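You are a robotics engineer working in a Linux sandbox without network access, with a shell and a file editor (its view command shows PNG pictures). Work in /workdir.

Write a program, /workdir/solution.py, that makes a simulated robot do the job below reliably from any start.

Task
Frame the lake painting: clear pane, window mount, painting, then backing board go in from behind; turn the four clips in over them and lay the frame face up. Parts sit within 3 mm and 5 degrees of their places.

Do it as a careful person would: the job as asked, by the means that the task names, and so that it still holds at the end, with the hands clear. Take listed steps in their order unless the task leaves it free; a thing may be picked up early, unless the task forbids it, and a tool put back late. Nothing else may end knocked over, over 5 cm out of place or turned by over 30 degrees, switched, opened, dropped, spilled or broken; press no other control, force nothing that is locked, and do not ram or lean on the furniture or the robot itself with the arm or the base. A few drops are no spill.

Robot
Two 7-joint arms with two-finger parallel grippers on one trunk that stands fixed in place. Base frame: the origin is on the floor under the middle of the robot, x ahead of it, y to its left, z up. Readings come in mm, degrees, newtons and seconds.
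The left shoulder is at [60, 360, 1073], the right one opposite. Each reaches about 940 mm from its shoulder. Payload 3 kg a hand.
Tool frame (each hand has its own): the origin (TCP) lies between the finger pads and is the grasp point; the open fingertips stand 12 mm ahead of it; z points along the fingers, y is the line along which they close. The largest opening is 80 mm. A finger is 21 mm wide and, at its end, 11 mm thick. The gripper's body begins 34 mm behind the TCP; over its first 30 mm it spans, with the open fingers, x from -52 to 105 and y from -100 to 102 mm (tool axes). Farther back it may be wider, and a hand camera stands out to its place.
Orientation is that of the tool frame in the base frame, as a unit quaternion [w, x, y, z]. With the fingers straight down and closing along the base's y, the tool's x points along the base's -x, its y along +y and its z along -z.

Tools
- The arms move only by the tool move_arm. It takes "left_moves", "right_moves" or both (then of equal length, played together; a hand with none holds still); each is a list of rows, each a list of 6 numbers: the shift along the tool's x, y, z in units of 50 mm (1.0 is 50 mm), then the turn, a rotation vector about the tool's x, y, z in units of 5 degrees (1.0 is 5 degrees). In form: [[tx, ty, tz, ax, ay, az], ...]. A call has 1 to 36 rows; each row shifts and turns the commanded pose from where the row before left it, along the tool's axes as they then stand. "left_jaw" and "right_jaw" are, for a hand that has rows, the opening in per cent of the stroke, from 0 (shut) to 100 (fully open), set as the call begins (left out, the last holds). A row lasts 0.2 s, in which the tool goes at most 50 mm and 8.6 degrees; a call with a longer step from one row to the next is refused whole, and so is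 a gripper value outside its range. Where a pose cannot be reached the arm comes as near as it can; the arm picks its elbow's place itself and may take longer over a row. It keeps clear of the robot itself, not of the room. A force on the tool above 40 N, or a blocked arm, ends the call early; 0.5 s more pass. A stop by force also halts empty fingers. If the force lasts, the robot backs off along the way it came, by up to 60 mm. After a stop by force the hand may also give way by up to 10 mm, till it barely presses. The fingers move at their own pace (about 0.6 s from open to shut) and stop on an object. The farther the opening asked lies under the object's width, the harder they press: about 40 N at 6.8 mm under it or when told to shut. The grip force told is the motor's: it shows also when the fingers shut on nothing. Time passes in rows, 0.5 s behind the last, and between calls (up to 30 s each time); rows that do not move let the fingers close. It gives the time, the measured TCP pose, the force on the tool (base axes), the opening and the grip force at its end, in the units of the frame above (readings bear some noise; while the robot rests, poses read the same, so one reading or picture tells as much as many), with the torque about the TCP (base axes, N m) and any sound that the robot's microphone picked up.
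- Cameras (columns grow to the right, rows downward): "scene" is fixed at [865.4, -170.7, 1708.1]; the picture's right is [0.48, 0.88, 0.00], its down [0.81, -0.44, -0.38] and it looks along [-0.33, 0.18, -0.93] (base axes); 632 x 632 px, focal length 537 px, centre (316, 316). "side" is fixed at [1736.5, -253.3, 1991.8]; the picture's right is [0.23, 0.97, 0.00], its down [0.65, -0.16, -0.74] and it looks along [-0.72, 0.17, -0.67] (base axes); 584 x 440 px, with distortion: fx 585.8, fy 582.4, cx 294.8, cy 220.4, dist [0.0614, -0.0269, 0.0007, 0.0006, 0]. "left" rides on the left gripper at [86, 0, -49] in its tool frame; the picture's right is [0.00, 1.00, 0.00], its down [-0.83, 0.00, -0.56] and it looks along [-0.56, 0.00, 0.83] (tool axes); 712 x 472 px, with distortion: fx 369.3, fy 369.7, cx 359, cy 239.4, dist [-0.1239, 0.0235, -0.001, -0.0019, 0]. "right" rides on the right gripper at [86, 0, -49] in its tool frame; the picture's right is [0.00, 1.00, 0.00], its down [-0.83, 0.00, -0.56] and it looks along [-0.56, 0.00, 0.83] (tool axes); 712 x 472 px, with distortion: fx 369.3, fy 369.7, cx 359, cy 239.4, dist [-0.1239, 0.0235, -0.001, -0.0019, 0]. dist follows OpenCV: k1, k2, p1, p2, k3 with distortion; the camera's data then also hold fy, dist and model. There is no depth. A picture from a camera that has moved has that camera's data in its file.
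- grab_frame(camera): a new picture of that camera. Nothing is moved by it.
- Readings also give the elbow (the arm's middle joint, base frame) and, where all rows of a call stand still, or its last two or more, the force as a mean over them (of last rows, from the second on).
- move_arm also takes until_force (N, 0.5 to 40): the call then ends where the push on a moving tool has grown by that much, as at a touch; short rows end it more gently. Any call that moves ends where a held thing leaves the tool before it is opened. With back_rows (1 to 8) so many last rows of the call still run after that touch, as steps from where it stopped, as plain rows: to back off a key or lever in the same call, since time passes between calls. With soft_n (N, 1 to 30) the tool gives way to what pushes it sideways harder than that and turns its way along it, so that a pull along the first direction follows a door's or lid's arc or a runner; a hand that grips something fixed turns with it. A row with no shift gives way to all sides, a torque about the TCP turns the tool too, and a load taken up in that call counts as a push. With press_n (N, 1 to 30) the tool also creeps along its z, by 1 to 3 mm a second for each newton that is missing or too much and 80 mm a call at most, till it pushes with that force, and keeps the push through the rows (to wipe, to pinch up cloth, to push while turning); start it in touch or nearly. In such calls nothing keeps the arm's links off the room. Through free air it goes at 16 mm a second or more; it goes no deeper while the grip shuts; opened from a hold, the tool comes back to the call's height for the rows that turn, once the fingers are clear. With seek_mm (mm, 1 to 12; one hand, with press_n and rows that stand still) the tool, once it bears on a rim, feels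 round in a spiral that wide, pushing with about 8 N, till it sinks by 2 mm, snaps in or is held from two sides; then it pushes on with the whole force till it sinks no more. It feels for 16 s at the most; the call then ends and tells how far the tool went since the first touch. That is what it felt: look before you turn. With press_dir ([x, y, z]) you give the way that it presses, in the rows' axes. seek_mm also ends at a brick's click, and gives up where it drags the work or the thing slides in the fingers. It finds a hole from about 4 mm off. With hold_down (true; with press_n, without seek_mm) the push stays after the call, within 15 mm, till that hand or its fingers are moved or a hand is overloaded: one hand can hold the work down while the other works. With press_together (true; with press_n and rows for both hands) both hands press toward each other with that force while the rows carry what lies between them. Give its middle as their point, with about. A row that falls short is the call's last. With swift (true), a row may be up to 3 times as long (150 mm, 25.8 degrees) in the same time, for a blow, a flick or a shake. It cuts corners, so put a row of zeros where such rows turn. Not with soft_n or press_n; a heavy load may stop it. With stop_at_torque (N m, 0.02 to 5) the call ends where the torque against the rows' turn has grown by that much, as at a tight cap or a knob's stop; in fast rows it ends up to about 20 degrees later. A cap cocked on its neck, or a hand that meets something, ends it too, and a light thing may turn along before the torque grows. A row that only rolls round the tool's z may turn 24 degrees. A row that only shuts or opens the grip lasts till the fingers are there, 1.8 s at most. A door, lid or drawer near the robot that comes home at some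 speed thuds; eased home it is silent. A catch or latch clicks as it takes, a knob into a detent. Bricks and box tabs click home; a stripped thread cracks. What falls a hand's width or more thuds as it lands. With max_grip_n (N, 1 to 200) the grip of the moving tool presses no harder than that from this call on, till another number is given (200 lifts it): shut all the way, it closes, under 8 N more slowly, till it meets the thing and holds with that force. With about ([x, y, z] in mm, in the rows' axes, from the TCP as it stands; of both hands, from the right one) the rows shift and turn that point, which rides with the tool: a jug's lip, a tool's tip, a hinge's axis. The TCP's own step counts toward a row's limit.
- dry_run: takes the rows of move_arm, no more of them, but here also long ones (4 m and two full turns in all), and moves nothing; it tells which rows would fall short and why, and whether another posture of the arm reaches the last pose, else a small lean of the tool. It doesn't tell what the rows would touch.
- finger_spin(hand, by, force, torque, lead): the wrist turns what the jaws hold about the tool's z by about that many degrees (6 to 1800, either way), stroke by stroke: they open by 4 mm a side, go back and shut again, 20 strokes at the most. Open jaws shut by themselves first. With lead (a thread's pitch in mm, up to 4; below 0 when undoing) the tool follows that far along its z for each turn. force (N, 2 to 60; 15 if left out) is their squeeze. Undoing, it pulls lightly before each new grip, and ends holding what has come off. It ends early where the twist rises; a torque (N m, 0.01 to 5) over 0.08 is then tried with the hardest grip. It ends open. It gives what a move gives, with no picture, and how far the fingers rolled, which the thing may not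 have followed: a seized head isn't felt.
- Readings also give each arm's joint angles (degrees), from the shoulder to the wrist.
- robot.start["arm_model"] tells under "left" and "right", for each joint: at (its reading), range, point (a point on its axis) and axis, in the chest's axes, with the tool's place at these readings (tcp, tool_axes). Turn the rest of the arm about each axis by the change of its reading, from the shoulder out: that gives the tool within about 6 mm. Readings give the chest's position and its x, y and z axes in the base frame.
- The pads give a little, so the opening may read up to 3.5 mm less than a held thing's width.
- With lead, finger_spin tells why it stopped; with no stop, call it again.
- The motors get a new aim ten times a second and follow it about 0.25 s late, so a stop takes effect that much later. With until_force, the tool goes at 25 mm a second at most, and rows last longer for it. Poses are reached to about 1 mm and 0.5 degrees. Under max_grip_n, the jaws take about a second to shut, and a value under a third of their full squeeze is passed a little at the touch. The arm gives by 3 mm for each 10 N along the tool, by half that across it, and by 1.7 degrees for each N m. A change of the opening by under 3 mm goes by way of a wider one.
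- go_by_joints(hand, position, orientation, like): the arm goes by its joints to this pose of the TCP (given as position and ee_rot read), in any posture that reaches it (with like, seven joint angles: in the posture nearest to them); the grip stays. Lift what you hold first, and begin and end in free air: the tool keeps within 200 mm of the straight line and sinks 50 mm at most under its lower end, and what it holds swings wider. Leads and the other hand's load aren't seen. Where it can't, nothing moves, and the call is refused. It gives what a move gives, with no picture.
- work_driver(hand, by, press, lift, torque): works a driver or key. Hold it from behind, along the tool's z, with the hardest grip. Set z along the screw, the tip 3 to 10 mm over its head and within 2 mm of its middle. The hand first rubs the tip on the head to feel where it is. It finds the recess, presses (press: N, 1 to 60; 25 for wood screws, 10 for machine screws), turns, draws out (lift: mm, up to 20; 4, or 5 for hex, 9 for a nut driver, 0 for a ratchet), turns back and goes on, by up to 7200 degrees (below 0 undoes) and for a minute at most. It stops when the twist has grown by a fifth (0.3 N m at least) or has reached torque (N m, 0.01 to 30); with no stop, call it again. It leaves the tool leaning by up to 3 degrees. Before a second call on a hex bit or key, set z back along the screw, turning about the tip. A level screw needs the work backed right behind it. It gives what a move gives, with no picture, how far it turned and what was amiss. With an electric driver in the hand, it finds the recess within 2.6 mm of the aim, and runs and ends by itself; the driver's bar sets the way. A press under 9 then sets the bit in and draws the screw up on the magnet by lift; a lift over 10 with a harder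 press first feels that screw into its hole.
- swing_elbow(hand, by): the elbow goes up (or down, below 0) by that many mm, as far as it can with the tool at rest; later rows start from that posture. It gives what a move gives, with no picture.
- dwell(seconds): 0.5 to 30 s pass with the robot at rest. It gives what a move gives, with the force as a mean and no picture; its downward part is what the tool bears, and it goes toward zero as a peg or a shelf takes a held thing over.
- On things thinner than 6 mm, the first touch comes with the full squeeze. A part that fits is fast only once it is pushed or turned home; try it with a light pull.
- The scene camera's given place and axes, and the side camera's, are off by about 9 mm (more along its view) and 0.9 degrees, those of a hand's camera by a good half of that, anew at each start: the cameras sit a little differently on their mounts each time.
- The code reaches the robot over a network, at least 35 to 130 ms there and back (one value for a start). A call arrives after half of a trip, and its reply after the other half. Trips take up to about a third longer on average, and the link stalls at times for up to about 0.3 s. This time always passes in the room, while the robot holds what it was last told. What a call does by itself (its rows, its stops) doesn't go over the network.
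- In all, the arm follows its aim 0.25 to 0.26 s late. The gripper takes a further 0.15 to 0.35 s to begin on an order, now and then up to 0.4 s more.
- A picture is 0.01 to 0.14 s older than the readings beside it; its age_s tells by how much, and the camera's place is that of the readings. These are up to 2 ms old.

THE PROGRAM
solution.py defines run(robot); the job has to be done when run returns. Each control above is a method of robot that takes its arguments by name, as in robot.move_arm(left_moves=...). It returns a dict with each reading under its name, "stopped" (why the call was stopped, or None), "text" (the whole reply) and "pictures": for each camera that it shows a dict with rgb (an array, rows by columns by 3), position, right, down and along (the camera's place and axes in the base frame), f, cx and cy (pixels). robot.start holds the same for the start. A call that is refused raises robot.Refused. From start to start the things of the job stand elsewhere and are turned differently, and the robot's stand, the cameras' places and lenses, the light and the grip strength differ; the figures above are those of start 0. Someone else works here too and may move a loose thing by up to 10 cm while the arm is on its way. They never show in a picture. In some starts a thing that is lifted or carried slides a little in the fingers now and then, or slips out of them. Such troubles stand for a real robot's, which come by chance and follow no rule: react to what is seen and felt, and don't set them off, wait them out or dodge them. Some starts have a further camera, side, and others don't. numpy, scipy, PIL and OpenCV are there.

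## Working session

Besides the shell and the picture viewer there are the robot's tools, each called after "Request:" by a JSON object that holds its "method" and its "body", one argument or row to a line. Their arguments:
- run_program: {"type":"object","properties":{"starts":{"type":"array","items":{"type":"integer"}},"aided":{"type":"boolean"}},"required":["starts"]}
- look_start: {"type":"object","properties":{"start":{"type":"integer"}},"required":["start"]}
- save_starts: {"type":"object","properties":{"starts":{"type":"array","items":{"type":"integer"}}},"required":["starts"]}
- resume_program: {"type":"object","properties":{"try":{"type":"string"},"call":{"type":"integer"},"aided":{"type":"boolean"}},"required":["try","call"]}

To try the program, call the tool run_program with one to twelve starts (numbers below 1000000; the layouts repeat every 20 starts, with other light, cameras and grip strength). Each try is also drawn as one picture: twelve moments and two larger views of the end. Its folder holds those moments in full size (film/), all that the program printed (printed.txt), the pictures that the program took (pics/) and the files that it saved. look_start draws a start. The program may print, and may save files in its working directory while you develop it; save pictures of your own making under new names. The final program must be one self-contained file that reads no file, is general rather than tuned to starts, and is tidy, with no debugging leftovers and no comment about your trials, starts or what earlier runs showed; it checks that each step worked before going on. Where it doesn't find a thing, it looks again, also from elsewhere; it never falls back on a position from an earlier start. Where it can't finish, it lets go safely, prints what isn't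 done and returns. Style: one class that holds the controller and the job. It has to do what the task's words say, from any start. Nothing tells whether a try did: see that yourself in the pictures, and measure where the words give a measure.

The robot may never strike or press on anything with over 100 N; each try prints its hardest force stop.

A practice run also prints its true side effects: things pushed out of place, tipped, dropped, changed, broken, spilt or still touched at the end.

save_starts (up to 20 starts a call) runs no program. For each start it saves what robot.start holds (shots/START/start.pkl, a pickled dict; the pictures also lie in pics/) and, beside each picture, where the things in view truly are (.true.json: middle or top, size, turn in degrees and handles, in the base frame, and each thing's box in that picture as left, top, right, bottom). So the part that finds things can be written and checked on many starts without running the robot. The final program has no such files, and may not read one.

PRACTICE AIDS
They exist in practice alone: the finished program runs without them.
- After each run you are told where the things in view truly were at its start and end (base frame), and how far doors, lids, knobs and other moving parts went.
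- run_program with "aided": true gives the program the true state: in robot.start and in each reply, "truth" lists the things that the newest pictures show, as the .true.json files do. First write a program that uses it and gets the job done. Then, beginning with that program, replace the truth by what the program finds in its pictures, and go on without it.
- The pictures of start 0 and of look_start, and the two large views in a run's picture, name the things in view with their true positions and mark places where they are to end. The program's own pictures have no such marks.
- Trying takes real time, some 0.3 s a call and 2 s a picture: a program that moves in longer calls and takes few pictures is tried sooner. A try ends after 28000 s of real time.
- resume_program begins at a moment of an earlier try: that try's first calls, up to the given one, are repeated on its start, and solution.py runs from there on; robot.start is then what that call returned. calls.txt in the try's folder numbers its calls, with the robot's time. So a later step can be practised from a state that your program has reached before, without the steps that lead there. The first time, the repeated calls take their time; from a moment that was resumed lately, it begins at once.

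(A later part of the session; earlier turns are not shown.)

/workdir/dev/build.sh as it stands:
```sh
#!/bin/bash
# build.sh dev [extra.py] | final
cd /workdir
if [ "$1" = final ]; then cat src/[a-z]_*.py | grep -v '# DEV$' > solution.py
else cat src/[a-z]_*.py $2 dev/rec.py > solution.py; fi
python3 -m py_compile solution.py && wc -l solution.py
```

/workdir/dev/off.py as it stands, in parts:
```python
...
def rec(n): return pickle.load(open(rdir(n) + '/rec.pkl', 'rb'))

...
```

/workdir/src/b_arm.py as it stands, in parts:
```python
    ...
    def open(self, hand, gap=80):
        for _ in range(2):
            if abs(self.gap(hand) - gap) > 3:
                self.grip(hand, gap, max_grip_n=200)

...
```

```bash
cd /workdir && dev/build.sh dev && rm -rf tmp/src_023 && cp -r src tmp/src_023 && df -h . | tail -1 && du -sh runs
```

```text
1421 solution.py
/dev/vda        252G  6.0G   76G   8% /
4.2G	runs
```

Request:
{"method": "run_program", "body": {
  "starts": [101,108,116,118,104,105,113,119,100,103,114,117]
}}

```text
start 101: the program ran to its end; ended at 10 s after 2 calls; force stops 0; side effects: none; picture: runs/024_start101/film.png
truly, at the start (base frame, mm): 
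truly, at the end (base frame, mm): 
Stopped: no arm has a free way to where it is needed.
Not done: the clear pane is not in the frame; the window mount is not in the frame; the painting is not in the frame; the backing board is not in the frame; the clips are not all turned in; the frame does not lie face up.

start 108: the program ran to its end; ended at 690 s after 392 calls; force stops 0; side effects: none; picture: runs/024_start108/film.png
truly, at the start (base frame, mm): 
truly, at the end (base frame, mm): picture frame middle [524.0, -61.0, 779.0], turned 136.0 degrees; clear pane middle [526.0, -61.0, 778.0], turned 136.0 degrees; window mount middle [525.0, -60.0, 776.0], turned 136.0 degrees; lake painting middle [525.0, -60.0, 774.0], turned 136.0 degrees; backing board middle [525.0, -60.0, 771.0], turned 136.0 degrees; water mister middle [657.0, 502.0, 872.0], turned -105.0 degrees; kitchen scale middle [530.0, 318.0, 769.0], turned -45.0 degrees
truly, parts that move: back frame clip turns from 0 (shut) to 90 (open) degrees: 0 at the start, 0 to 90 on the way, 89.5 at the end; left frame clip turns from 0 (shut) to 90 (open) degrees: 0 at the start, 0 to 89.9 on the way, 89.9 at the end; front frame clip turns from 0 (shut) to 90 (open) degrees: 0 at the start, 0 to 90 on the way, 89.8 at the end; right frame clip turns from 0 (shut) to 90 (open) degrees: 0 at the start, 0 to 90 on the way, 90 at the end; kitchen scale tare button slides from 0 (shut) to 2 (open) mm: -0 at the start, -0 to -0 on the way, -0 at the end; water mister trigger turns from 0 (shut) to 20 (open) degrees: -0 at the start, -0 to -0 on the way, -0 at the end
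The painting is framed.

start 116: the program ran to its end; ended at 640 s after 377 calls; force stops 0; side effects: none; picture: runs/024_start116/film.png
truly, at the start (base frame, mm): 
truly, at the end (base frame, mm): picture frame middle [526.0, 56.0, 779.0], turned 89.0 degrees; clear pane middle [527.0, 56.0, 778.0], turned 89.0 degrees; window mount middle [527.0, 57.0, 776.0], turned 89.0 degrees; lake painting middle [527.0, 57.0, 774.0], turned 89.0 degrees; backing board middle [527.0, 57.0, 771.0], turned 89.0 degrees; slotted block middle [542.0, 299.0, 771.0], turned -70.0 degrees
truly, parts that move: right frame clip turns from 0 (shut) to 90 (open) degrees: 0 at the start, 0 to 89.8 on the way, 89.8 at the end; back frame clip turns from 0 (shut) to 90 (open) degrees: 0 at the start, 0 to 90 on the way, 90 at the end; front frame clip turns from 0 (shut) to 90 (open) degrees: 0 at the start, 0 to 90 on the way, 89.7 at the end; left frame clip turns from 0 (shut) to 90 (open) degrees: 0 at the start, 0 to 90 on the way, 90 at the end; kitchen scale tare button slides from 0 (shut) to 2 (open) mm: -0 at the start, -0 to -0 on the way, -0 at the end
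The painting is framed.

start 118: the program ran to its end; ended at 688 s after 395 calls; force stops 0; side effects: none; picture: runs/024_start118/film.png
truly, at the start (base frame, mm): picture frame middle [604.0, -106.0, 769.0], turned -43.0 degrees; clear pane middle [424.0, 143.0, 829.0], turned -38.0 degrees; window mount middle [731.0, -295.0, 829.0], turned -55.0 degrees; lake painting middle [451.0, 178.0, 829.0], turned -38.0 degrees; backing board middle [767.0, -269.0, 829.0], turned -55.0 degrees; sponge middle [622.0, 165.0, 776.0]; kitchen scale tare button middle [544.0, 183.0, 779.0], slid to -0.0 (shut 0.0, open 2.0); eraser middle [704.0, 96.0, 766.0], turned -20.0 degrees; kitchen scale middle [566.0, 283.0, 769.0], turned -45.0 degrees; front frame clip middle [653.0, -48.0, 782.0], turned to 0.0 degrees (shut 0.0, open 90.0); slotted block middle [436.0, 158.0, 771.0], turned -38.0 degrees; left frame clip middle [528.0, -40.0, 782.0], turned to 0.0 degrees (shut 0.0, open 90.0); steel ruler middle [757.0, -35.0, 761.0], turned -43.0 degrees; pencil middle [803.0, -18.0, 763.0], turned -48.0 degrees; water mister middle [693.0, 467.0, 872.0], turned -105.0 degrees; watercolour paper sheet middle [880.0, 32.0, 760.0]
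truly, at the end (base frame, mm): picture frame middle [597.0, -115.0, 779.0], turned 136.0 degrees; clear pane middle [598.0, -115.0, 778.0], turned 136.0 degrees; window mount middle [597.0, -114.0, 776.0], turned 136.0 degrees; lake painting middle [597.0, -114.0, 774.0], turned 136.0 degrees; backing board middle [597.0, -114.0, 771.0], turned 136.0 degrees; water mister middle [693.0, 467.0, 872.0], turned -105.0 degrees; kitchen scale middle [566.0, 283.0, 769.0], turned -45.0 degrees
truly, parts that move: kitchen scale tare button slides from 0 (shut) to 2 (open) mm: -0 at the start, -0 to -0 on the way, -0 at the end; front frame clip turns from 0 (shut) to 90 (open) degrees: 0 at the start, 0 to 90 on the way, 89.8 at the end; left frame clip turns from 0 (shut) to 90 (open) degrees: 0 at the start, 0 to 89.7 on the way, 89.7 at the end; back frame clip turns from 0 (shut) to 90 (open) degrees: 0 at the start, 0 to 89.7 on the way, 89 at the end; right frame clip turns from 0 (shut) to 90 (open) degrees: 0 at the start, 0 to 89.7 on the way, 89.6 at the end; water mister trigger turns from 0 (shut) to 20 (open) degrees: -0 at the start, -0 to -0 on the way, -0 at the end
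The painting is framed.

start 104: the program ran to its end; ended at 686 s after 397 calls; force stops 0; side effects: none; picture: runs/024_start104/film.png
truly, at the start (base frame, mm): picture frame middle [711.0, 41.0, 769.0], turned -47.0 degrees; clear pane middle [523.0, 223.0, 829.0], turned -43.0 degrees; window mount middle [835.0, -166.0, 829.0], turned -56.0 degrees; lake painting middle [553.0, 255.0, 829.0], turned -43.0 degrees; backing board middle [871.0, -142.0, 829.0], turned -56.0 degrees; slotted block middle [535.0, 236.0, 771.0], turned -43.0 degrees; kitchen scale tare button middle [650.0, 289.0, 779.0], slid to -0.0 (shut 0.0, open 2.0); left frame clip middle [639.0, 111.0, 782.0], turned to 0.0 degrees (shut 0.0, open 90.0); sponge middle [728.0, 271.0, 776.0]; kitchen scale middle [672.0, 389.0, 769.0], turned -45.0 degrees; back frame clip middle [659.0, -14.0, 782.0], turned to 0.0 degrees (shut 0.0, open 90.0); front frame clip middle [763.0, 95.0, 782.0], turned to 0.0 degrees (shut 0.0, open 90.0); eraser middle [810.0, 202.0, 766.0], turned -20.0 degrees; right frame clip middle [783.0, -30.0, 782.0], turned to 0.0 degrees (shut 0.0, open 90.0)
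truly, at the end (base frame, mm): picture frame middle [677.0, 1.0, 779.0], turned 135.0 degrees; clear pane middle [678.0, 1.0, 778.0], turned 135.0 degrees; window mount middle [677.0, 1.0, 776.0], turned 135.0 degrees; lake painting middle [678.0, 1.0, 774.0], turned 135.0 degrees; backing board middle [677.0, 2.0, 771.0], turned 135.0 degrees; water mister trigger middle [807.0, 603.0, 940.0], turned to -0.0 degrees (shut 0.0, open 20.0); kitchen scale middle [672.0, 389.0, 769.0], turned -45.0 degrees; water mister middle [799.0, 573.0, 872.0], turned -105.0 degrees
truly, parts that move: kitchen scale tare button slides from 0 (shut) to 2 (open) mm: -0 at the start, -0 to -0 on the way, -0 at the end; left frame clip turns from 0 (shut) to 90 (open) degrees: 0 at the start, 0 to 90 on the way, 90 at the end; back frame clip turns from 0 (shut) to 90 (open) degrees: 0 at the start, 0 to 89.8 on the way, 89.8 at the end; front frame clip turns from 0 (shut) to 90 (open) degrees: 0 at the start, 0 to 89.4 on the way, 89.1 at the end; right frame clip turns from 0 (shut) to 90 (open) degrees: 0 at the start, 0 to 90 on the way, 90 at the end; water mister trigger turns from 0 (shut) to 20 (open) degrees: -0 at the start, -0 to -0 on the way, -0 at the end
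The painting is framed.

start 105: the program ran to its end; ended at 173 s after 102 calls; force stops 1, the hardest at 40 N; side effects: pencil was pushed out of place; eraser was pushed out of place; ruler was pushed out of place; paper sheet was pushed out of place; picture: runs/024_start105/film.png
truly, at the start (base frame, mm): picture frame middle [583.0, 28.0, 769.0], turned -49.0 degrees; clear pane middle [311.0, 179.0, 829.0], turned -79.0 degrees; window mount middle [697.0, -203.0, 829.0], turned -47.0 degrees; lake painting middle [354.0, 187.0, 829.0], turned -79.0 degrees; backing board middle [729.0, -172.0, 829.0], turned -47.0 degrees; sponge middle [586.0, 271.0, 776.0]; kitchen scale tare button middle [508.0, 289.0, 779.0], slid to -0.0 (shut 0.0, open 2.0); kitchen scale middle [530.0, 389.0, 769.0], turned -45.0 degrees; water mister trigger middle [665.0, 603.0, 940.0], turned to -0.0 degrees (shut 0.0, open 20.0); eraser middle [668.0, 202.0, 766.0], turned -20.0 degrees; slotted block middle [710.0, -190.0, 771.0], turned -47.0 degrees; back frame clip middle [529.0, -24.0, 782.0], turned to 0.0 degrees (shut 0.0, open 90.0); water mister middle [657.0, 573.0, 872.0], turned -105.0 degrees; left frame clip middle [514.0, 101.0, 782.0], turned to 0.0 degrees (shut 0.0, open 90.0); right frame clip middle [652.0, -45.0, 782.0], turned to 0.0 degrees (shut 0.0, open 90.0); front frame clip middle [637.0, 81.0, 782.0], turned to 0.0 degrees (shut 0.0, open 90.0)
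truly, at the end (base frame, mm): picture frame middle [772.0, 139.0, 769.0], turned -43.0 degrees; clear pane middle [678.0, 80.0, 779.0], turned -49.0 degrees; window mount middle [697.0, -203.0, 829.0], turned -47.0 degrees; lake painting middle [310.0, 150.0, 829.0], turned -25.0 degrees; backing board middle [729.0, -172.0, 829.0], turned -47.0 degrees; back frame clip middle [723.0, 82.0, 782.0], turned to -0.0 degrees (shut 0.0, open 90.0); left frame clip middle [696.0, 205.0, 782.0], turned to 0.0 degrees (shut 0.0, open 90.0); sponge middle [586.0, 271.0, 776.0]; front frame clip middle [820.0, 196.0, 782.0], turned to 0.0 degrees (shut 0.0, open 90.0); right frame clip middle [847.0, 73.0, 782.0], turned to 0.0 degrees (shut 0.0, open 90.0); kitchen scale tare button middle [508.0, 289.0, 779.0], slid to -0.0 (shut 0.0, open 2.0); steel ruler middle [866.0, 193.0, 761.0], turned -44.0 degrees; slotted block middle [710.0, -190.0, 771.0], turned -47.0 degrees; pencil middle [892.0, 198.0, 764.0], turned -46.0 degrees; eraser middle [797.0, 314.0, 766.0], turned -44.0 degrees; slotted block middle [300.0, 127.0, 771.0], turned -25.0 degrees
truly, parts that move: kitchen scale tare button slides from 0 (shut) to 2 (open) mm: -0 at the start, -0 to -0 on the way, -0 at the end; water mister trigger turns from 0 (shut) to 20 (open) degrees: -0 at the start, -0 to -0 on the way, -0 at the end; back frame clip turns from 0 (shut) to 90 (open) degrees: 0 at the start, 0 to 0 on the way, -0 at the end; left frame clip turns from 0 (shut) to 90 (open) degrees: 0 at the start, 0 to 0 on the way, 0 at the end; right frame clip turns from 0 (shut) to 90 (open) degrees: 0 at the start, 0 to 0 on the way, 0 at the end; front frame clip turns from 0 (shut) to 90 (open) degrees: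 0 at the start, 0 to 0 on the way, 0 at the end
Stopped: the right hand did not get where it was sent (stopped in row 13 (right hand): the force on the tool passed its limit at 40 N (the readings are from after the stop) (hand on the other arm); the commanded pose is now the measured one).
Not done: the clear pane is not in the frame; the window mount is not in the frame; the painting is not in the frame; the backing board is not in the frame; the clips are not all turned in; the frame does not lie face up.

start 113: the program ran to its end; ended at 695 s after 392 calls; force stops 0; side effects: none; picture: runs/024_start113/film.png
truly, at the start (base frame, mm): 
truly, at the end (base frame, mm): picture frame middle [575.0, -110.0, 779.0], turned 136.0 degrees; clear pane middle [576.0, -109.0, 778.0], turned 136.0 degrees; window mount middle [576.0, -109.0, 776.0], turned 136.0 degrees; lake painting middle [575.0, -108.0, 774.0], turned 136.0 degrees; backing board middle [576.0, -110.0, 771.0], turned 136.0 degrees; water mister middle [693.0, 467.0, 872.0], turned -105.0 degrees; kitchen scale middle [566.0, 283.0, 769.0], turned -45.0 degrees
truly, parts that move: back frame clip turns from 0 (shut) to 90 (open) degrees: 0 at the start, 0 to 89.6 on the way, 89.2 at the end; left frame clip turns from 0 (shut) to 90 (open) degrees: 0 at the start, 0 to 90 on the way, 90 at the end; front frame clip turns from 0 (shut) to 90 (open) degrees: 0 at the start, 0 to 90 on the way, 89.9 at the end; right frame clip turns from 0 (shut) to 90 (open) degrees: 0 at the start, 0 to 90 on the way, 90 at the end; kitchen scale tare button slides from 0 (shut) to 2 (open) mm: -0 at the start, -0 to -0 on the way, -0 at the end; water mister trigger turns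 from 0 (shut) to 20 (open) degrees: -0 at the start, -0 to -0 on the way, -0 at the end
The painting is framed.

start 119: the program ran to its end; ended at 676 s after 390 calls; force stops 0; side effects: none; picture: runs/024_start119/film.png
truly, at the start (base frame, mm): 
truly, at the end (base frame, mm): picture frame middle [615.0, -86.0, 779.0], turned 135.0 degrees; clear pane middle [616.0, -85.0, 778.0], turned 135.0 degrees; window mount middle [616.0, -86.0, 776.0], turned 135.0 degrees; lake painting middle [616.0, -85.0, 774.0], turned 135.0 degrees; backing board middle [616.0, -85.0, 771.0], turned 135.0 degrees; water mister trigger middle [736.0, 532.0, 940.0], turned to -0.0 degrees (shut 0.0, open 20.0); water mister middle [728.0, 502.0, 872.0], turned -105.0 degrees; kitchen scale middle [601.0, 318.0, 769.0], turned -45.0 degrees
truly, parts that move: back frame clip turns from 0 (shut) to 90 (open) degrees: 0 at the start, 0 to 90 on the way, 90 at the end; left frame clip turns from 0 (shut) to 90 (open) degrees: 0 at the start, 0 to 90 on the way, 90 at the end; front frame clip turns from 0 (shut) to 90 (open) degrees: 0 at the start, 0 to 90 on the way, 89.3 at the end; right frame clip turns from 0 (shut) to 90 (open) degrees: 0 at the start, 0 to 90 on the way, 90 at the end; kitchen scale tare button slides from 0 (shut) to 2 (open) mm: -0 at the start, -0 to -0 on the way, -0 at the end; water mister trigger turns from 0 (shut) to 20 (open) degrees: -0 at the start, -0 to -0 on the way, -0 at the end
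The painting is framed.

start 100: the program ran to its end; ended at 688 s after 399 calls; force stops 0; side effects: none; picture: runs/024_start100/film.png
truly, at the start (base frame, mm): picture frame middle [673.0, 25.0, 769.0], turned -45.0 degrees; clear pane middle [491.0, 190.0, 829.0], turned -43.0 degrees; window mount middle [813.0, -158.0, 829.0], turned -44.0 degrees; lake painting middle [521.0, 223.0, 829.0], turned -43.0 degrees; backing board middle [843.0, -126.0, 829.0], turned -44.0 degrees; slotted block middle [503.0, 204.0, 771.0], turned -43.0 degrees; kitchen scale tare button middle [650.0, 289.0, 779.0], slid to -0.0 (shut 0.0, open 2.0); back frame clip middle [623.0, -31.0, 782.0], turned to 0.0 degrees (shut 0.0, open 90.0); right frame clip middle [747.0, -43.0, 782.0], turned to 0.0 degrees (shut 0.0, open 90.0); left frame clip middle [599.0, 93.0, 782.0], turned to 0.0 degrees (shut 0.0, open 90.0); slotted block middle [826.0, -144.0, 771.0], turned -44.0 degrees; kitchen scale middle [672.0, 389.0, 769.0], turned -45.0 degrees; sponge middle [728.0, 271.0, 776.0]; front frame clip middle [723.0, 81.0, 782.0], turned to 0.0 degrees (shut 0.0, open 90.0); eraser middle [810.0, 202.0, 766.0], turned -20.0 degrees; water mister middle [799.0, 573.0, 872.0], turned -105.0 degrees
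truly, at the end (base frame, mm): picture frame middle [666.0, 15.0, 779.0], turned 135.0 degrees; clear pane middle [666.0, 16.0, 778.0], turned 135.0 degrees; window mount middle [666.0, 16.0, 776.0], turned 135.0 degrees; lake painting middle [666.0, 16.0, 774.0], turned 135.0 degrees; backing board middle [666.0, 16.0, 771.0], turned 135.0 degrees; kitchen scale middle [672.0, 389.0, 769.0], turned -45.0 degrees; water mister middle [799.0, 573.0, 872.0], turned -105.0 degrees
truly, parts that move: kitchen scale tare button slides from 0 (shut) to 2 (open) mm: -0 at the start, -0 to -0 on the way, -0 at the end; back frame clip turns from 0 (shut) to 90 (open) degrees: 0 at the start, 0 to 89.6 on the way, 88.8 at the end; right frame clip turns from 0 (shut) to 90 (open) degrees: 0 at the start, 0 to 90 on the way, 90 at the end; left frame clip turns from 0 (shut) to 90 (open) degrees: 0 at the start, 0 to 89.9 on the way, 89.9 at the end; front frame clip turns from 0 (shut) to 90 (open) degrees: 0 at the start, 0 to 90 on the way, 90 at the end; water mister trigger turns from 0 (shut) to 20 (open) degrees: -0 at the start, -0 to -0 on the way, -0 at the end
The painting is framed.

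start 103: the program ran to its end; ended at 718 s after 407 calls; force stops 0; side effects: none; picture: runs/024_start103/film.png
truly, at the start (base frame, mm): picture frame middle [577.0, -64.0, 769.0], turned -39.0 degrees; clear pane middle [416.0, 91.0, 829.0], turned -40.0 degrees; window mount middle [739.0, -246.0, 829.0], turned -42.0 degrees; lake painting middle [444.0, 125.0, 829.0], turned -40.0 degrees; backing board middle [768.0, -213.0, 829.0], turned -42.0 degrees; kitchen scale tare button middle [544.0, 183.0, 779.0], slid to -0.0 (shut 0.0, open 2.0); sponge middle [622.0, 165.0, 776.0]; kitchen scale middle [566.0, 283.0, 769.0], turned -45.0 degrees; back frame clip middle [533.0, -125.0, 782.0], turned to 0.0 degrees (shut 0.0, open 90.0); slotted block middle [428.0, 105.0, 771.0], turned -40.0 degrees; right frame clip middle [658.0, -124.0, 782.0], turned to 0.0 degrees (shut 0.0, open 90.0); left frame clip middle [496.0, -4.0, 782.0], turned to 0.0 degrees (shut 0.0, open 90.0); water mister trigger middle [701.0, 497.0, 940.0], turned to -0.0 degrees (shut 0.0, open 20.0); eraser middle [704.0, 96.0, 766.0], turned -20.0 degrees; front frame clip middle [621.0, -3.0, 782.0], turned to 0.0 degrees (shut 0.0, open 90.0); water mister middle [693.0, 467.0, 872.0], turned -105.0 degrees
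truly, at the end (base frame, mm): picture frame middle [551.0, -84.0, 779.0], turned 135.0 degrees; clear pane middle [552.0, -84.0, 778.0], turned 135.0 degrees; window mount middle [552.0, -84.0, 776.0], turned 135.0 degrees; lake painting middle [551.0, -83.0, 774.0], turned 135.0 degrees; backing board middle [552.0, -84.0, 771.0], turned 135.0 degrees; water mister trigger middle [701.0, 497.0, 940.0], turned to -0.0 degrees (shut 0.0, open 20.0); water mister middle [693.0, 467.0, 872.0], turned -105.0 degrees; kitchen scale middle [566.0, 283.0, 769.0], turned -45.0 degrees
truly, parts that move: kitchen scale tare button slides from 0 (shut) to 2 (open) mm: -0 at the start, -0 to -0 on the way, -0 at the end; back frame clip turns from 0 (shut) to 90 (open) degrees: 0 at the start, 0 to 90 on the way, 89.5 at the end; right frame clip turns from 0 (shut) to 90 (open) degrees: 0 at the start, 0 to 90 on the way, 90 at the end; left frame clip turns from 0 (shut) to 90 (open) degrees: 0 at the start, 0 to 90 on the way, 90 at the end; water mister trigger turns from 0 (shut) to 20 (open) degrees: -0 at the start, -0 to -0 on the way, -0 at the end; front frame clip turns from 0 (shut) to 90 (open) degrees: 0 at the start, 0 to 90 on the way, 89.7 at the end
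The painting is framed.

start 114: the program ran to its end; ended at 686 s after 409 calls; force stops 0; side effects: none; picture: runs/024_start114/film.png
truly, at the start (base frame, mm): 
truly, at the end (base frame, mm): picture frame middle [575.0, 40.0, 779.0], turned 136.0 degrees; clear pane middle [575.0, 41.0, 778.0], turned 136.0 degrees; window mount middle [575.0, 41.0, 776.0], turned 136.0 degrees; lake painting middle [575.0, 41.0, 774.0], turned 136.0 degrees; backing board middle [575.0, 41.0, 771.0], turned 136.0 degrees; water mister middle [693.0, 608.0, 872.0], turned -105.0 degrees; kitchen scale middle [566.0, 424.0, 769.0], turned -45.0 degrees; kitchen scale tare button middle [544.0, 325.0, 779.0], slid to -0.0 (shut 0.0, open 2.0); sponge middle [622.0, 307.0, 776.0]
truly, parts that move: back frame clip turns from 0 (shut) to 90 (open) degrees: 0 at the start, 0 to 89.9 on the way, 89.8 at the end; left frame clip turns from 0 (shut) to 90 (open) degrees: 0 at the start, 0 to 90 on the way, 90 at the end; front frame clip turns from 0 (shut) to 90 (open) degrees: 0 at the start, 0 to 90 on the way, 90 at the end; right frame clip turns from 0 (shut) to 90 (open) degrees: 0 at the start, 0 to 90 on the way, 90 at the end; kitchen scale tare button slides from 0 (shut) to 2 (open) mm: -0 at the start, -0 to -0 on the way, -0 at the end; water mister trigger turns from 0 (shut) to 20 (open) degrees: -0 at the start, -0 to -0 on the way, -0 at the end
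The painting is framed.

start 117: the program ran to its end; ended at 709 s after 397 calls; force stops 0; side effects: none; picture: runs/024_start117/film.png
truly, at the start (base frame, mm): 
truly, at the end (base frame, mm): picture frame middle [596.0, 11.0, 779.0], turned 136.0 degrees; clear pane middle [597.0, 12.0, 778.0], turned 136.0 degrees; window mount middle [597.0, 12.0, 776.0], turned 136.0 degrees; lake painting middle [596.0, 13.0, 774.0], turned 136.0 degrees; backing board middle [596.0, 12.0, 771.0], turned 136.0 degrees; water mister middle [728.0, 573.0, 872.0], turned -105.0 degrees; kitchen scale middle [601.0, 389.0, 769.0], turned -45.0 degrees; kitchen scale tare button middle [579.0, 289.0, 779.0], slid to -0.0 (shut 0.0, open 2.0)
truly, parts that move: back frame clip turns from 0 (shut) to 90 (open) degrees: 0 at the start, 0 to 90 on the way, 89.9 at the end; left frame clip turns from 0 (shut) to 90 (open) degrees: 0 at the start, 0 to 89.4 on the way, 89.3 at the end; front frame clip turns from 0 (shut) to 90 (open) degrees: 0 at the start, 0 to 90 on the way, 89.9 at the end; right frame clip turns from 0 (shut) to 90 (open) degrees: 0 at the start, 0 to 90 on the way, 90 at the end; kitchen scale tare button slides from 0 (shut) to 2 (open) mm: -0 at the start, -0 to -0 on the way, -0 at the end
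The painting is framed.
```

```bash
cd /workdir; python3 dev/sumry.py 024; echo; cat runs/024_start101/notes.txt | cut -c1-260; echo; tail -n 45 runs/024_start105/notes.txt | cut -c1-260
```

```text
024_start100 P-1.1 |l25 1.3 S(-1 -1 2° 1.00) f0.1 |r17 1.4 f-0.3 |l25 1.2 f-0.7 |r25 2.5 f-1.6 flip l(-20,180,22,-180,140) landed 2.93 low 21.80
024_start101 RuntimeError: no arm has a free way to where it is needed
024_start103 |l25 1.4 f-0.2 |r17 1.3 CAUGHT3/23 S(-0 -9 7° 1.00) f-0.4 |l25 1.1 REFUSED go_by_joints it found no way there; nothing moved REFUSED go_by_joints it found no way there; nothing moved REFUSED go_by_joints it found no way there; nothing moved f-0.1 |r25 2.4 f-0.8 flip l(-20,180,22,-180,140) landed 1.83 low 22.70 REFUSED go_by_joints it found no way there; nothing moved
024_start104 |l25 1.4 f0.4 |r17 1.4 f-0.2 |l25 1.3 f-0.1 |rt2610 2.5 f-2.3 flip l(-20,180,22,-180,140) landed 2.03 low 22.40
024_start105 P-1.3 |r25 1.1 S(-2 -20 -4° 0.92) RuntimeError: the right hand did not get where it was sent (
024_start108 |l25 1.4 f0.1 |r17 1.4 f-0.3 |l25 1.5 f0.1 |r25 2.7 f-1.7 flip l(20,180,22,-180,140) landed 1.03 low 22.80
024_start113 |l25 1.1 f0.1 |r17 1.3 f-0.6 |l25 1.4 f0.4 |r25 2.2 f-1.0 flip l(-20,180,22,-180,140) landed 2.63 low 22.40
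024_start114 |l25 1.5 f0.8 |r17 1.5 CAUGHT4/25 S(0 -7 6° 1.00) f-0.5 |l25 1.7 S(-0 -3 4° 0.97) f0.2 |r25 2.5 S(-0 -3 3° 1.00) f-0.9 flip l(-20,180,22,-180,140) landed 6.73 low 20.40
024_start116 |l25 1.4 S(-1 -2 4° 1.00) f0.7 |r17 1.7 f-0.7 |l25 1.3 f0.4 |r25 2.6 f-1.7 flip r(20,0,22,180,140) landed 0.63 low 22.20
024_start117 |l25 1.2 f0.2 |r17 1.2 f-0.4 |l25 1.2 f0.6 |r25 2.1 f-1.3 flip l(-20,180,22,-180,140) landed 2.23 low 22.00
024_start118 |l25 1.5 f-0.5 |r17 1.5 f0.1 |l25 1.5 f-0.8 |r25 2.7 f-0.7 flip l(-20,180,33,-180,140) landed 6.93 low 22.60
024_start119 P-0.9 |l25 1.6 f0.2 |r17 1.4 f-0.1 |l25 1.5 f0.1 |r25 2.5 f-1.0 flip l(20,180,22,-180,140) landed 3.63 low 21.60

[0 t=0] reach 8 [('left', 7, 5), ('left', 6, 5), ('left', 0, 5), ('left', 5, 6), ('left', 1, 6)]
[0 t=0] no route left [-45.1   0.3   1.7 121.8   0.   57.9 -43.4] [-32.64 -23.11   9.4  133.55   3.93  69.33 -48.37] [-39.   137.14]
[0 t=0] no route left [-45.1   0.3   1.7 121.8   0.   57.9 -43.4] [-30.07 -22.97   7.13 133.56   2.97  69.28 -92.55] [-39.   132.27]
[0 t=0] no route left [-45.1   0.3   1.7 121.8   0.   57.9 -43.4] [-34.79 -23.26  11.29 133.54   4.74  69.39  -4.07] [-39.  136.8]
[0 t=0] no route left [-45.1   0.3   1.7 121.8   0.   57.9 -43.4] [ -25.7   -22.81    3.27  133.57    1.36   69.22 -136.17] [-39.   132.85]
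[0 t=0] no route left [-45.1   0.3   1.7 121.8   0.   57.9 -43.4] [-34.53 -23.24  11.06 133.54   4.64  69.38  41.02] [-39.   150.84]
[0 t=0] no route left [-45.1   0.3   1.7 121.8   0.   57.9 -43.4] [-10.99 -23.13  -9.74 133.55  -4.07  69.34 -86.52] [-39.   132.27]
[0 t=0] no route left [-45.1   0.3   1.7 121.8   0.   57.9 -43.4] [-24.89 -22.8    2.55 133.58   1.06  69.21  89.09] [-39.   148.96]
[0 t=0] no route left [-45.1   0.3   1.7 121.8   0.   57.9 -43.4] [ -8.36 -23.33 -12.06 133.53  -5.07  69.42 -40.67] [-39.   137.14]
[0 t=0] Traceback (most recent call last):
  File "solution.py", line 1340, in run
    self.take_bearings()
    ~~~~~~~~~~~~~~~~~~^^
  File "solution.py", line 811, in take_bearings
    self.survey()
    ~~~~~~~~~~~^^
  File "solution.py", line 667, in survey
    self.retire(idle)
    ~~~~~~~~~~~^^^^^^
  File "solution.py", line 423, in retire
    self.reach([[spot @ fingers_down(spin)] for spin in range(0, 360, 45)], hands=[hand])
    ~~~~~~~~~~^^^^^^^^^^^^^^^^^^^^^^^^^^^^^^^^^^^^^^^^^^^^^^^^^^^^^^^^^^^^^^^^^^^^^^^^^^^
  File "solution.py", line 415, in reach
    raise RuntimeError("no arm has a free way to where it is needed")
RuntimeError: no arm has a free way to where it is needed


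[56 t=78] likeness right 1 [0.87 0.62 0.36] [0.88 0.62 0.37] 0.00 0.00 1.00
[56 t=78] reach 8 [('right', 0, 5), ('right', 1, 6), ('right', 1, 6), ('right', 2, 6), ('right', 0, 7)]
[57 t=81] reach 48 [('left', 1, 7), ('left', 2, 7), ('left', 1, 7), ('left', 3, 7), ('left', 6, 8)]
[61 t=86] block left [329.94 182.87 782.9 ] -79.23 0.30 30 1.00 #14
[61 t=86] reach 48 [('left', 4, 4), ('left', 3, 4), ('left', 3, 5), ('left', 5, 5), ('left', 4, 5)]
[64 t=90] block left [329.28 182.57 782.37] -79.25 0.42 30 1.00 #15
[64 t=90] reach 48 [('left', 29, 23), ('left', 28, 23), ('left', 29, 23), ('left', 27, 24), ('left', 28, 26)]
[68 t=95] front left #16
[68 t=95] likeness left -1 [1.09 0.97 0.84] [0.96 1.   0.97] 0.41 0.03 0.00
[68 t=95] likeness left 1 [1.99 1.87 1.71] [1.08 1.36 1.56] 1.00 0.69 0.00
[68 t=95] slots {'clear pane': ('left', -1), 'window mount': ('right', -1), 'painting': ('left', 1), 'backing board': ('right', 1)}
[68 t=95] reach 72 [('left', 6, 6), ('left', 6, 6), ('left', 0, 7), ('left', 54, 7), ('left', 66, 8)]
[68 t=95] via left 10 339.02
[73]    stop move_arm: stopped in row 11 (left hand): the force on the tool changed by as much as was asked; the commanded pose now l
[73 t=104] probe left -1.33 [-0.6, 0.0, 0.5]
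[74 t=105] adjust left [ 0.36  2.98 -4.86  0.16  0.44  0.07 -0.02  0.01 -0.01 -0.   -0.05] [583.27  27.97 759.79] -48.99 [0.1  0.19]
[74 t=105] adjust right [ 4.76  1.02  1.88 -0.22 -0.73  0.17  0.11  0.18  0.01  0.06  0.15] [582.61  28.02 759.81] -49.02 [0.16 0.34]
[74 t=105] reach 8 [('left', 0, 8), ('left', 1, 9), ('left', 0, 10), ('left', 7, 10), ('left', 2, 10)]
[76 t=111] reach 52 [('right', 0, -32), ('right', 0, -31), ('right', 0, -29), ('right', 0, -27), ('right', 30, -24)]
[82 t=120] stands [0. 0. 0. 0. 1. 1. 1. 1. 1. 1. 1. 1.] [1. 1. 1. 1. 1. 1. 1. 1. 1. 1. 1. 1.] #17
[86 t=126] picked clear pane right (-34, 0, 0, 25.0) 1.10 38.70
[87 t=127] lifted 0.90
[91 t=152] reach 288 [('left', 24, 20), ('left', 24, 21), ('left', 35, 21), ('left', 97, 21), ('left', 96, 22)]
[93 t=159] observe [  0 180 230] 0.00 0.00
[96 t=162] sheet [ -4.93 -22.29] -3.67 0.72 34 0.92 #18
[96 t=162] frame left [701.5   91.39 777.53] -46.72 18 1.00 #19
[97]    stop move_arm: stopped in row 13 (right hand): the force on the tool passed its limit at 40 N (the readings are from after th
[97 t=167] Traceback (most recent call last):
  File "solution.py", line 1342, in run
    self.insert(name)
    ~~~~~~~~~~~^^^^^^
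  File "solution.py", line 1070, in insert
    if self.convey(hand, [sheet @ hold for sheet in carry]) and self.set_foot(hand, hold, name):
                                                                ~~~~~~~~~~~~~^^^^^^^^^^^^^^^^^^
  File "solution.py", line 1018, in set_foot
    if not self.carry(hand, self.leaning(*HOVER) @ hold, step=10):
           ~~~~~~~~~~^^^^^^^^^^^^^^^^^^^^^^^^^^^^^^^^^^^^^^^^^^^^
  File "solution.py", line 188, in carry
    self.go(hand, *way, **options)
    ~~~~~~~^^^^^^^^^^^^^^^^^^^^^^^
  File "solution.py", line 180, in go
    raise RuntimeError(f"the {hand} hand did not get where it was sent ({self.readings['stopped']})")
RuntimeError: the right hand did not get where it was sent (stopped in row 13 (right hand): the force on the tool passed its limit at 40 N (the readings are from after the stop) (hand on the other arm); the commanded pose is now the measured one)

[99]    stop move_arm: stopped in row 4 (right hand): the force on the tool changed by as much as was asked; the commanded pose now l
```

View /workdir/runs/024_start105/film.png

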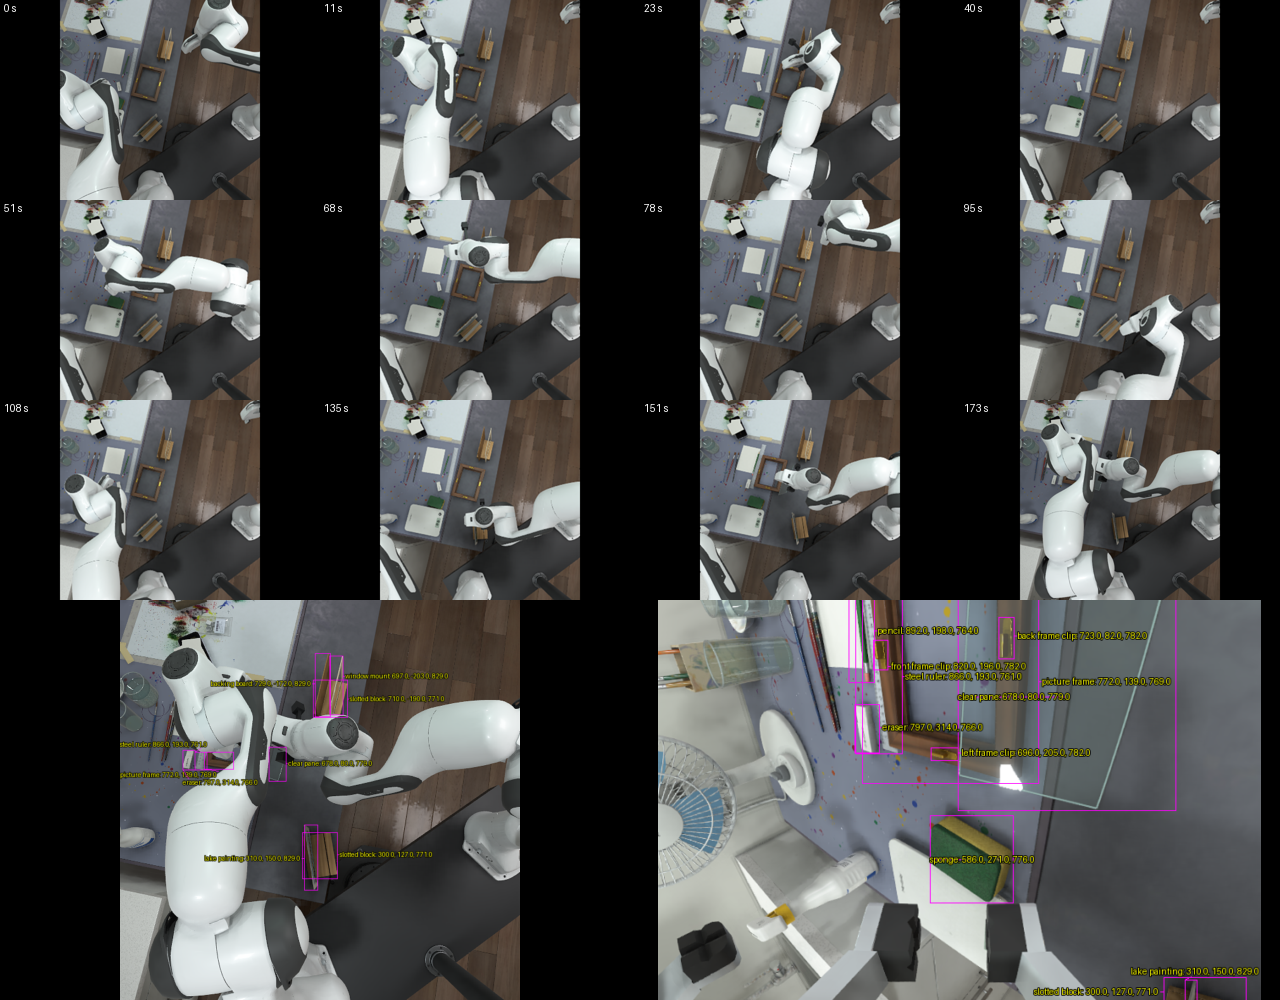

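```bash
cd /workdir && cat tmp/t6.py; python3 - <<'E'
import pickle,numpy as np
np.set_printoptions(precision=1,suppress=True,linewidth=200)
r=pickle.load(open('runs/024_start105/rec.pkl','rb'))
for i,(n,kw,o) in enumerate(r['log'][82:98],83):
    if isinstance(o,str): print(i,n,o); continue
    rows=kw.get('right_moves')
    print(i,n,len(rows) if rows else None,{k:v for k,v in kw.items() if 'moves' not in k and k not in('like','orientation','position')},o.get('clock'),o.get('right_position'),o.get('right_contact_force'),o.get('right_torque'),o.get('right_finger_gap'),o.get('stopped'))
for i in (87,88,89,90): print(r['log'][i][2]['text'][:1500]); print()
E
ls runs/024_start105 runs/024_start105/film
```

```text
exec(open('dev/off.py').read())
R=rec(sys.argv[1]); a,b=int(sys.argv[2]),int(sys.argv[3]); hand=sys.argv[4]
F=framer(R['start']); ref=shift(*eval(sys.argv[5])[:2],760)@turn('z',eval(sys.argv[5])[2])
for k,(n,kw,o) in enumerate(R['log']):
    if isinstance(o,str): print(k+1,n,'REFUSED',o); continue
    if n not in('grab_frame','dry_run'): F.readings.update(o)
    if a<=k+1<=b and n!='grab_frame' and n!='dry_run':
        T=inverse(ref)@F.tool(hand)
        print(k+1,n,{x:(len(y) if x.endswith('moves') else y) for x,y in kw.items() if x not in('position','orientation','like')},T[:3,3].round(1),'z',T[:3,2],'F',np.array(o[hand+'_contact_force'])@ref[:3,:3],'M',np.array(o[hand+'_torque'])@ref[:3,:3],o[hand+'_finger_gap'],{x:y for x,y in o.items() if 'sound' in x}, (o['stopped'] or '')[:60])
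83 move_arm 1 {'right_jaw': 40.0} 121.3 [301.3, 210.7, 918.3] [0.1, 0.0, 0.1] [-0.02, 0.0, 0.02] 32.1 None
84 move_arm 11 {'until_force': 4} 124.1 [300.8, 212.9, 867.4] [-0.4, -0.4, -0.2] [0.01, -0.01, 0.0] 32.1 None
85 move_arm 1 {} 124.9 [301.6, 212.3, 868.6] [0.7, 0.9, -0.6] [0.01, 0.0, -0.02] 32.1 None
86 move_arm 1 {'right_jaw': 0.0} 126.2 [301.4, 212.3, 868.5] [-0.3, 0.5, 0.0] [-0.02, 0.04, -0.01] 1.1 None
87 move_arm 3 {} 127.4 [301.3, 212.4, 894.2] [-0.7, 1.3, -0.7] [0.05, 0.05, 0.0] 0.9 None
88 move_arm 36 {'until_force': 1.2} 135.2 [323.0, 88.9, 894.0] [0.6, 0.4, -0.1] [0.02, 0.04, 0.03] 0.9 None
89 move_arm 36 {'until_force': 1.2} 143.1 [478.7, 55.4, 893.7] [0.5, -1.2, -0.3] [-0.06, 0.03, -0.07] 0.9 None
90 move_arm 36 {'until_force': 1.2} 151.0 [547.5, 42.1, 880.8] [-0.3, -0.5, -1.4] [0.01, -0.02, 0.01] 0.9 None
91 move_arm 3 {'until_force': 1.2} 152.3 [539.4, 35.7, 875.8] [0.1, 0.8, -0.3] [-0.02, 0.02, -0.02] 0.9 None
92 go_by_joints None {'hand': 'left'} 156.8 [539.7, 35.4, 875.6] [-0.4, 0.0, -0.8] [0.0, 0.02, -0.02] 0.9 None
93 go_by_joints None {'hand': 'left'} 159.0 [539.7, 35.4, 875.7] [0.4, 0.3, -1.2] [-0.02, 0.01, -0.01] 0.9 None
94 move_arm None {'left_jaw': 100.0, 'max_grip_n': 200} 160.6 [539.7, 35.5, 875.7] [0.6, -0.6, -0.4] [0.01, 0.03, 0.01] 0.9 None
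95 dwell None {'seconds': 0.5} 161.7 [539.7, 35.5, 875.7] [-0.2, 0.0, -0.9] [-0.02, 0.02, -0.01] 0.9 None
96 grab_frame None {'camera': 'left'} None None None None None None
97 move_arm 13 {} 166.8 [630.9, 80.5, 885.1] [-0.4, 0.4, -0.7] [0.01, 0.02, -0.04] 0.9 stopped in row 13 (right hand): the force on the tool passed its limit at 40 N (the readings are from after the stop) (hand on the other arm); the commanded pose is now the measured one
98 move_arm None {} 167.6 [631.4, 78.8, 884.9] [-0.2, -0.4, -0.7] [-0.01, 0.03, -0.02] 0.9 None
clock: 135.2
left_position: [459.4, 520.8, 1129.9]
left_ee_rot: [0.002, -0.19, 0.982, 0.0]
left_contact_force: [0.3, 0.5, -0.6]
left_torque: [-0.03, 0.0, 0.0]
left_finger_gap: 0.0
left_grasp_force: 28.0
left_joint angles: [-21.9, -22.8, 0.0, 133.7, 0.0, 68.9, 0.0]
left_elbow: [16.1, 343.0, 1396.8]
right_position: [323.0, 88.9, 894.0]
right_ee_rot: [0.001, 0.966, -0.257, -0.003]
right_contact_force: [0.6, 0.4, -0.1]
right_torque: [0.02, 0.04, 0.03]
right_finger_gap: 0.9
right_grasp_force: 39.2
right_joint angles: [42.5, 11.9, 16.8, 133.1, -5.4, 35.7, -86.8]
right_elbow: [148.9, -242.2, 1367.3]
right joints allow a turn about the tool's z of: [210.0, -160.0]
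chest position: [-0.2, 0.1, 1073.0]
chest axes: [[1.0, 0.0, 0.0], [0.0, 1.0, 0.0], [0.0, 0.0, 1.0]]

clock: 143.1
left_position: [459.4, 520.8, 1129.9]
left_ee_rot: [0.002, -0.19, 0.982, 0.0]
left_contact_force: [-0.2, -0.6, -0.6]
left_torque: [0.04, 0.02, 0.0]
left_finger_gap: 0.0
left_grasp_force: 27.9
left_joint angles: [-21.8, -22.8, 0.0, 133.7, 0.0, 68.9, 0.0]
left_elbow: [16.1, 343.0, 1396.8]
right_position: [478.7, 55.4, 893.7]
right_ee_rot: [-0.001, 0.976, -0.219, -0.002]
right_contact_force: [0.5, -1.2, -0.3]
right_torque: [-0.06, 0.03, -0.07]
right_finger_gap: 0.9
right_grasp_force: 38.7
right_joint angles: [34.8, 21.1, 10.1, 118.6, -5.3, 40.7, -106.4]
right_elbow: [209.1, -239.6, 1338.5]
right joints allow a turn about the tool's z of: [260.0, -130.0]
chest position: [-0.2, 0.1, 1073.0]
chest axes: [[1.0, 0.0, 0.0], [0.0, 1.0, 0.0], [0.0, 0.0, 1.0]]

clock: 151.0
left_position: [459.5, 520.8, 1129.9]
left_ee_rot: [0.002, -0.19, 0.982, 0.0]
left_contact_force: [0.0, -0.2, -0.1]
left_torque: [0.0, -0.01, 0.01]
left_finger_gap: 0.0
left_grasp_force: 27.5
left_joint angles: [-21.8, -22.8, -0.1, 133.7, 0.0, 68.9, 0.0]
left_elbow: [16.1, 343.0, 1396.8]
right_position: [547.5, 42.1, 880.8]
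right_ee_rot: [-0.222, 0.884, -0.4, 0.098]
right_contact_force: [-0.3, -0.5, -1.4]
right_torque: [0.01, -0.02, 0.01]
right_finger_gap: 0.9
right_grasp_force: 38.8
right_joint angles: [35.1, 24.8, 3.9, 127.9, -3.1, -0.8, -90.0]
right_elbow: [225.8, -235.8, 1323.9]
right joints allow a turn about the tool's z of: [270.0, -170.0]
chest position: [-0.2, 0.1, 1073.0]
chest axes: [[1.0, 0.0, 0.0], [0.0, 1.0, 0.0], [0.0, 0.0, 1.0]]

clock: 152.3
left_position: [459.3, 521.0, 1129.8]
left_ee_rot: [0.002, -0.19, 0.982, 0.0]
left_contact_force: [-0.4, 0.5, 1.0]
left_torque: [-0.02, -0.01, 0.02]
left_finger_gap: 0.0
left_grasp_force: 28.1
left_joint angles: [-21.8, -22.8, -0.1, 133.7, 0.0, 68.9, 0.0]
left_elbow: [16.1, 343.0, 1396.8]
right_position: [539.4, 35.7, 875.8]
right_ee_rot: [-0.275, 0.868, -0.395, 0.122]
right_contact_force: [0.1, 0.8, -0.3]
right_torque: [-0.02, 0.02, -0.02]
right_finger_gap: 0.9
right_grasp_force: 39.3
right_joint angles: [35.7, 25.9, 3.0, 132.4, -3.4, -13.2, -89.5]
right_elbow: [230.0, -233.1, 1319.9]
right joints allow a turn about the tool's z of: [300.0, -210.0]
chest position: [-0.3, 0.2, 1073.0]
chest axes: [[1.0, 0.0, 0.0], [0.0, 1.0, -0.0001], [0.0, 0.0001, 1.0]]

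runs/024_start105:
calls.txt
film
film.png
notes.txt
pics
printed.txt
rec.pkl
shows.pkl
solution.py

runs/024_start105/film:
00_0s.png
01_11s.png
02_23s.png
03_40s.png
04_51s.png
05_68s.png
06_78s.png
07_95s.png
08_108s.png
09_135s.png
10_151s.png
11_173s.png
```

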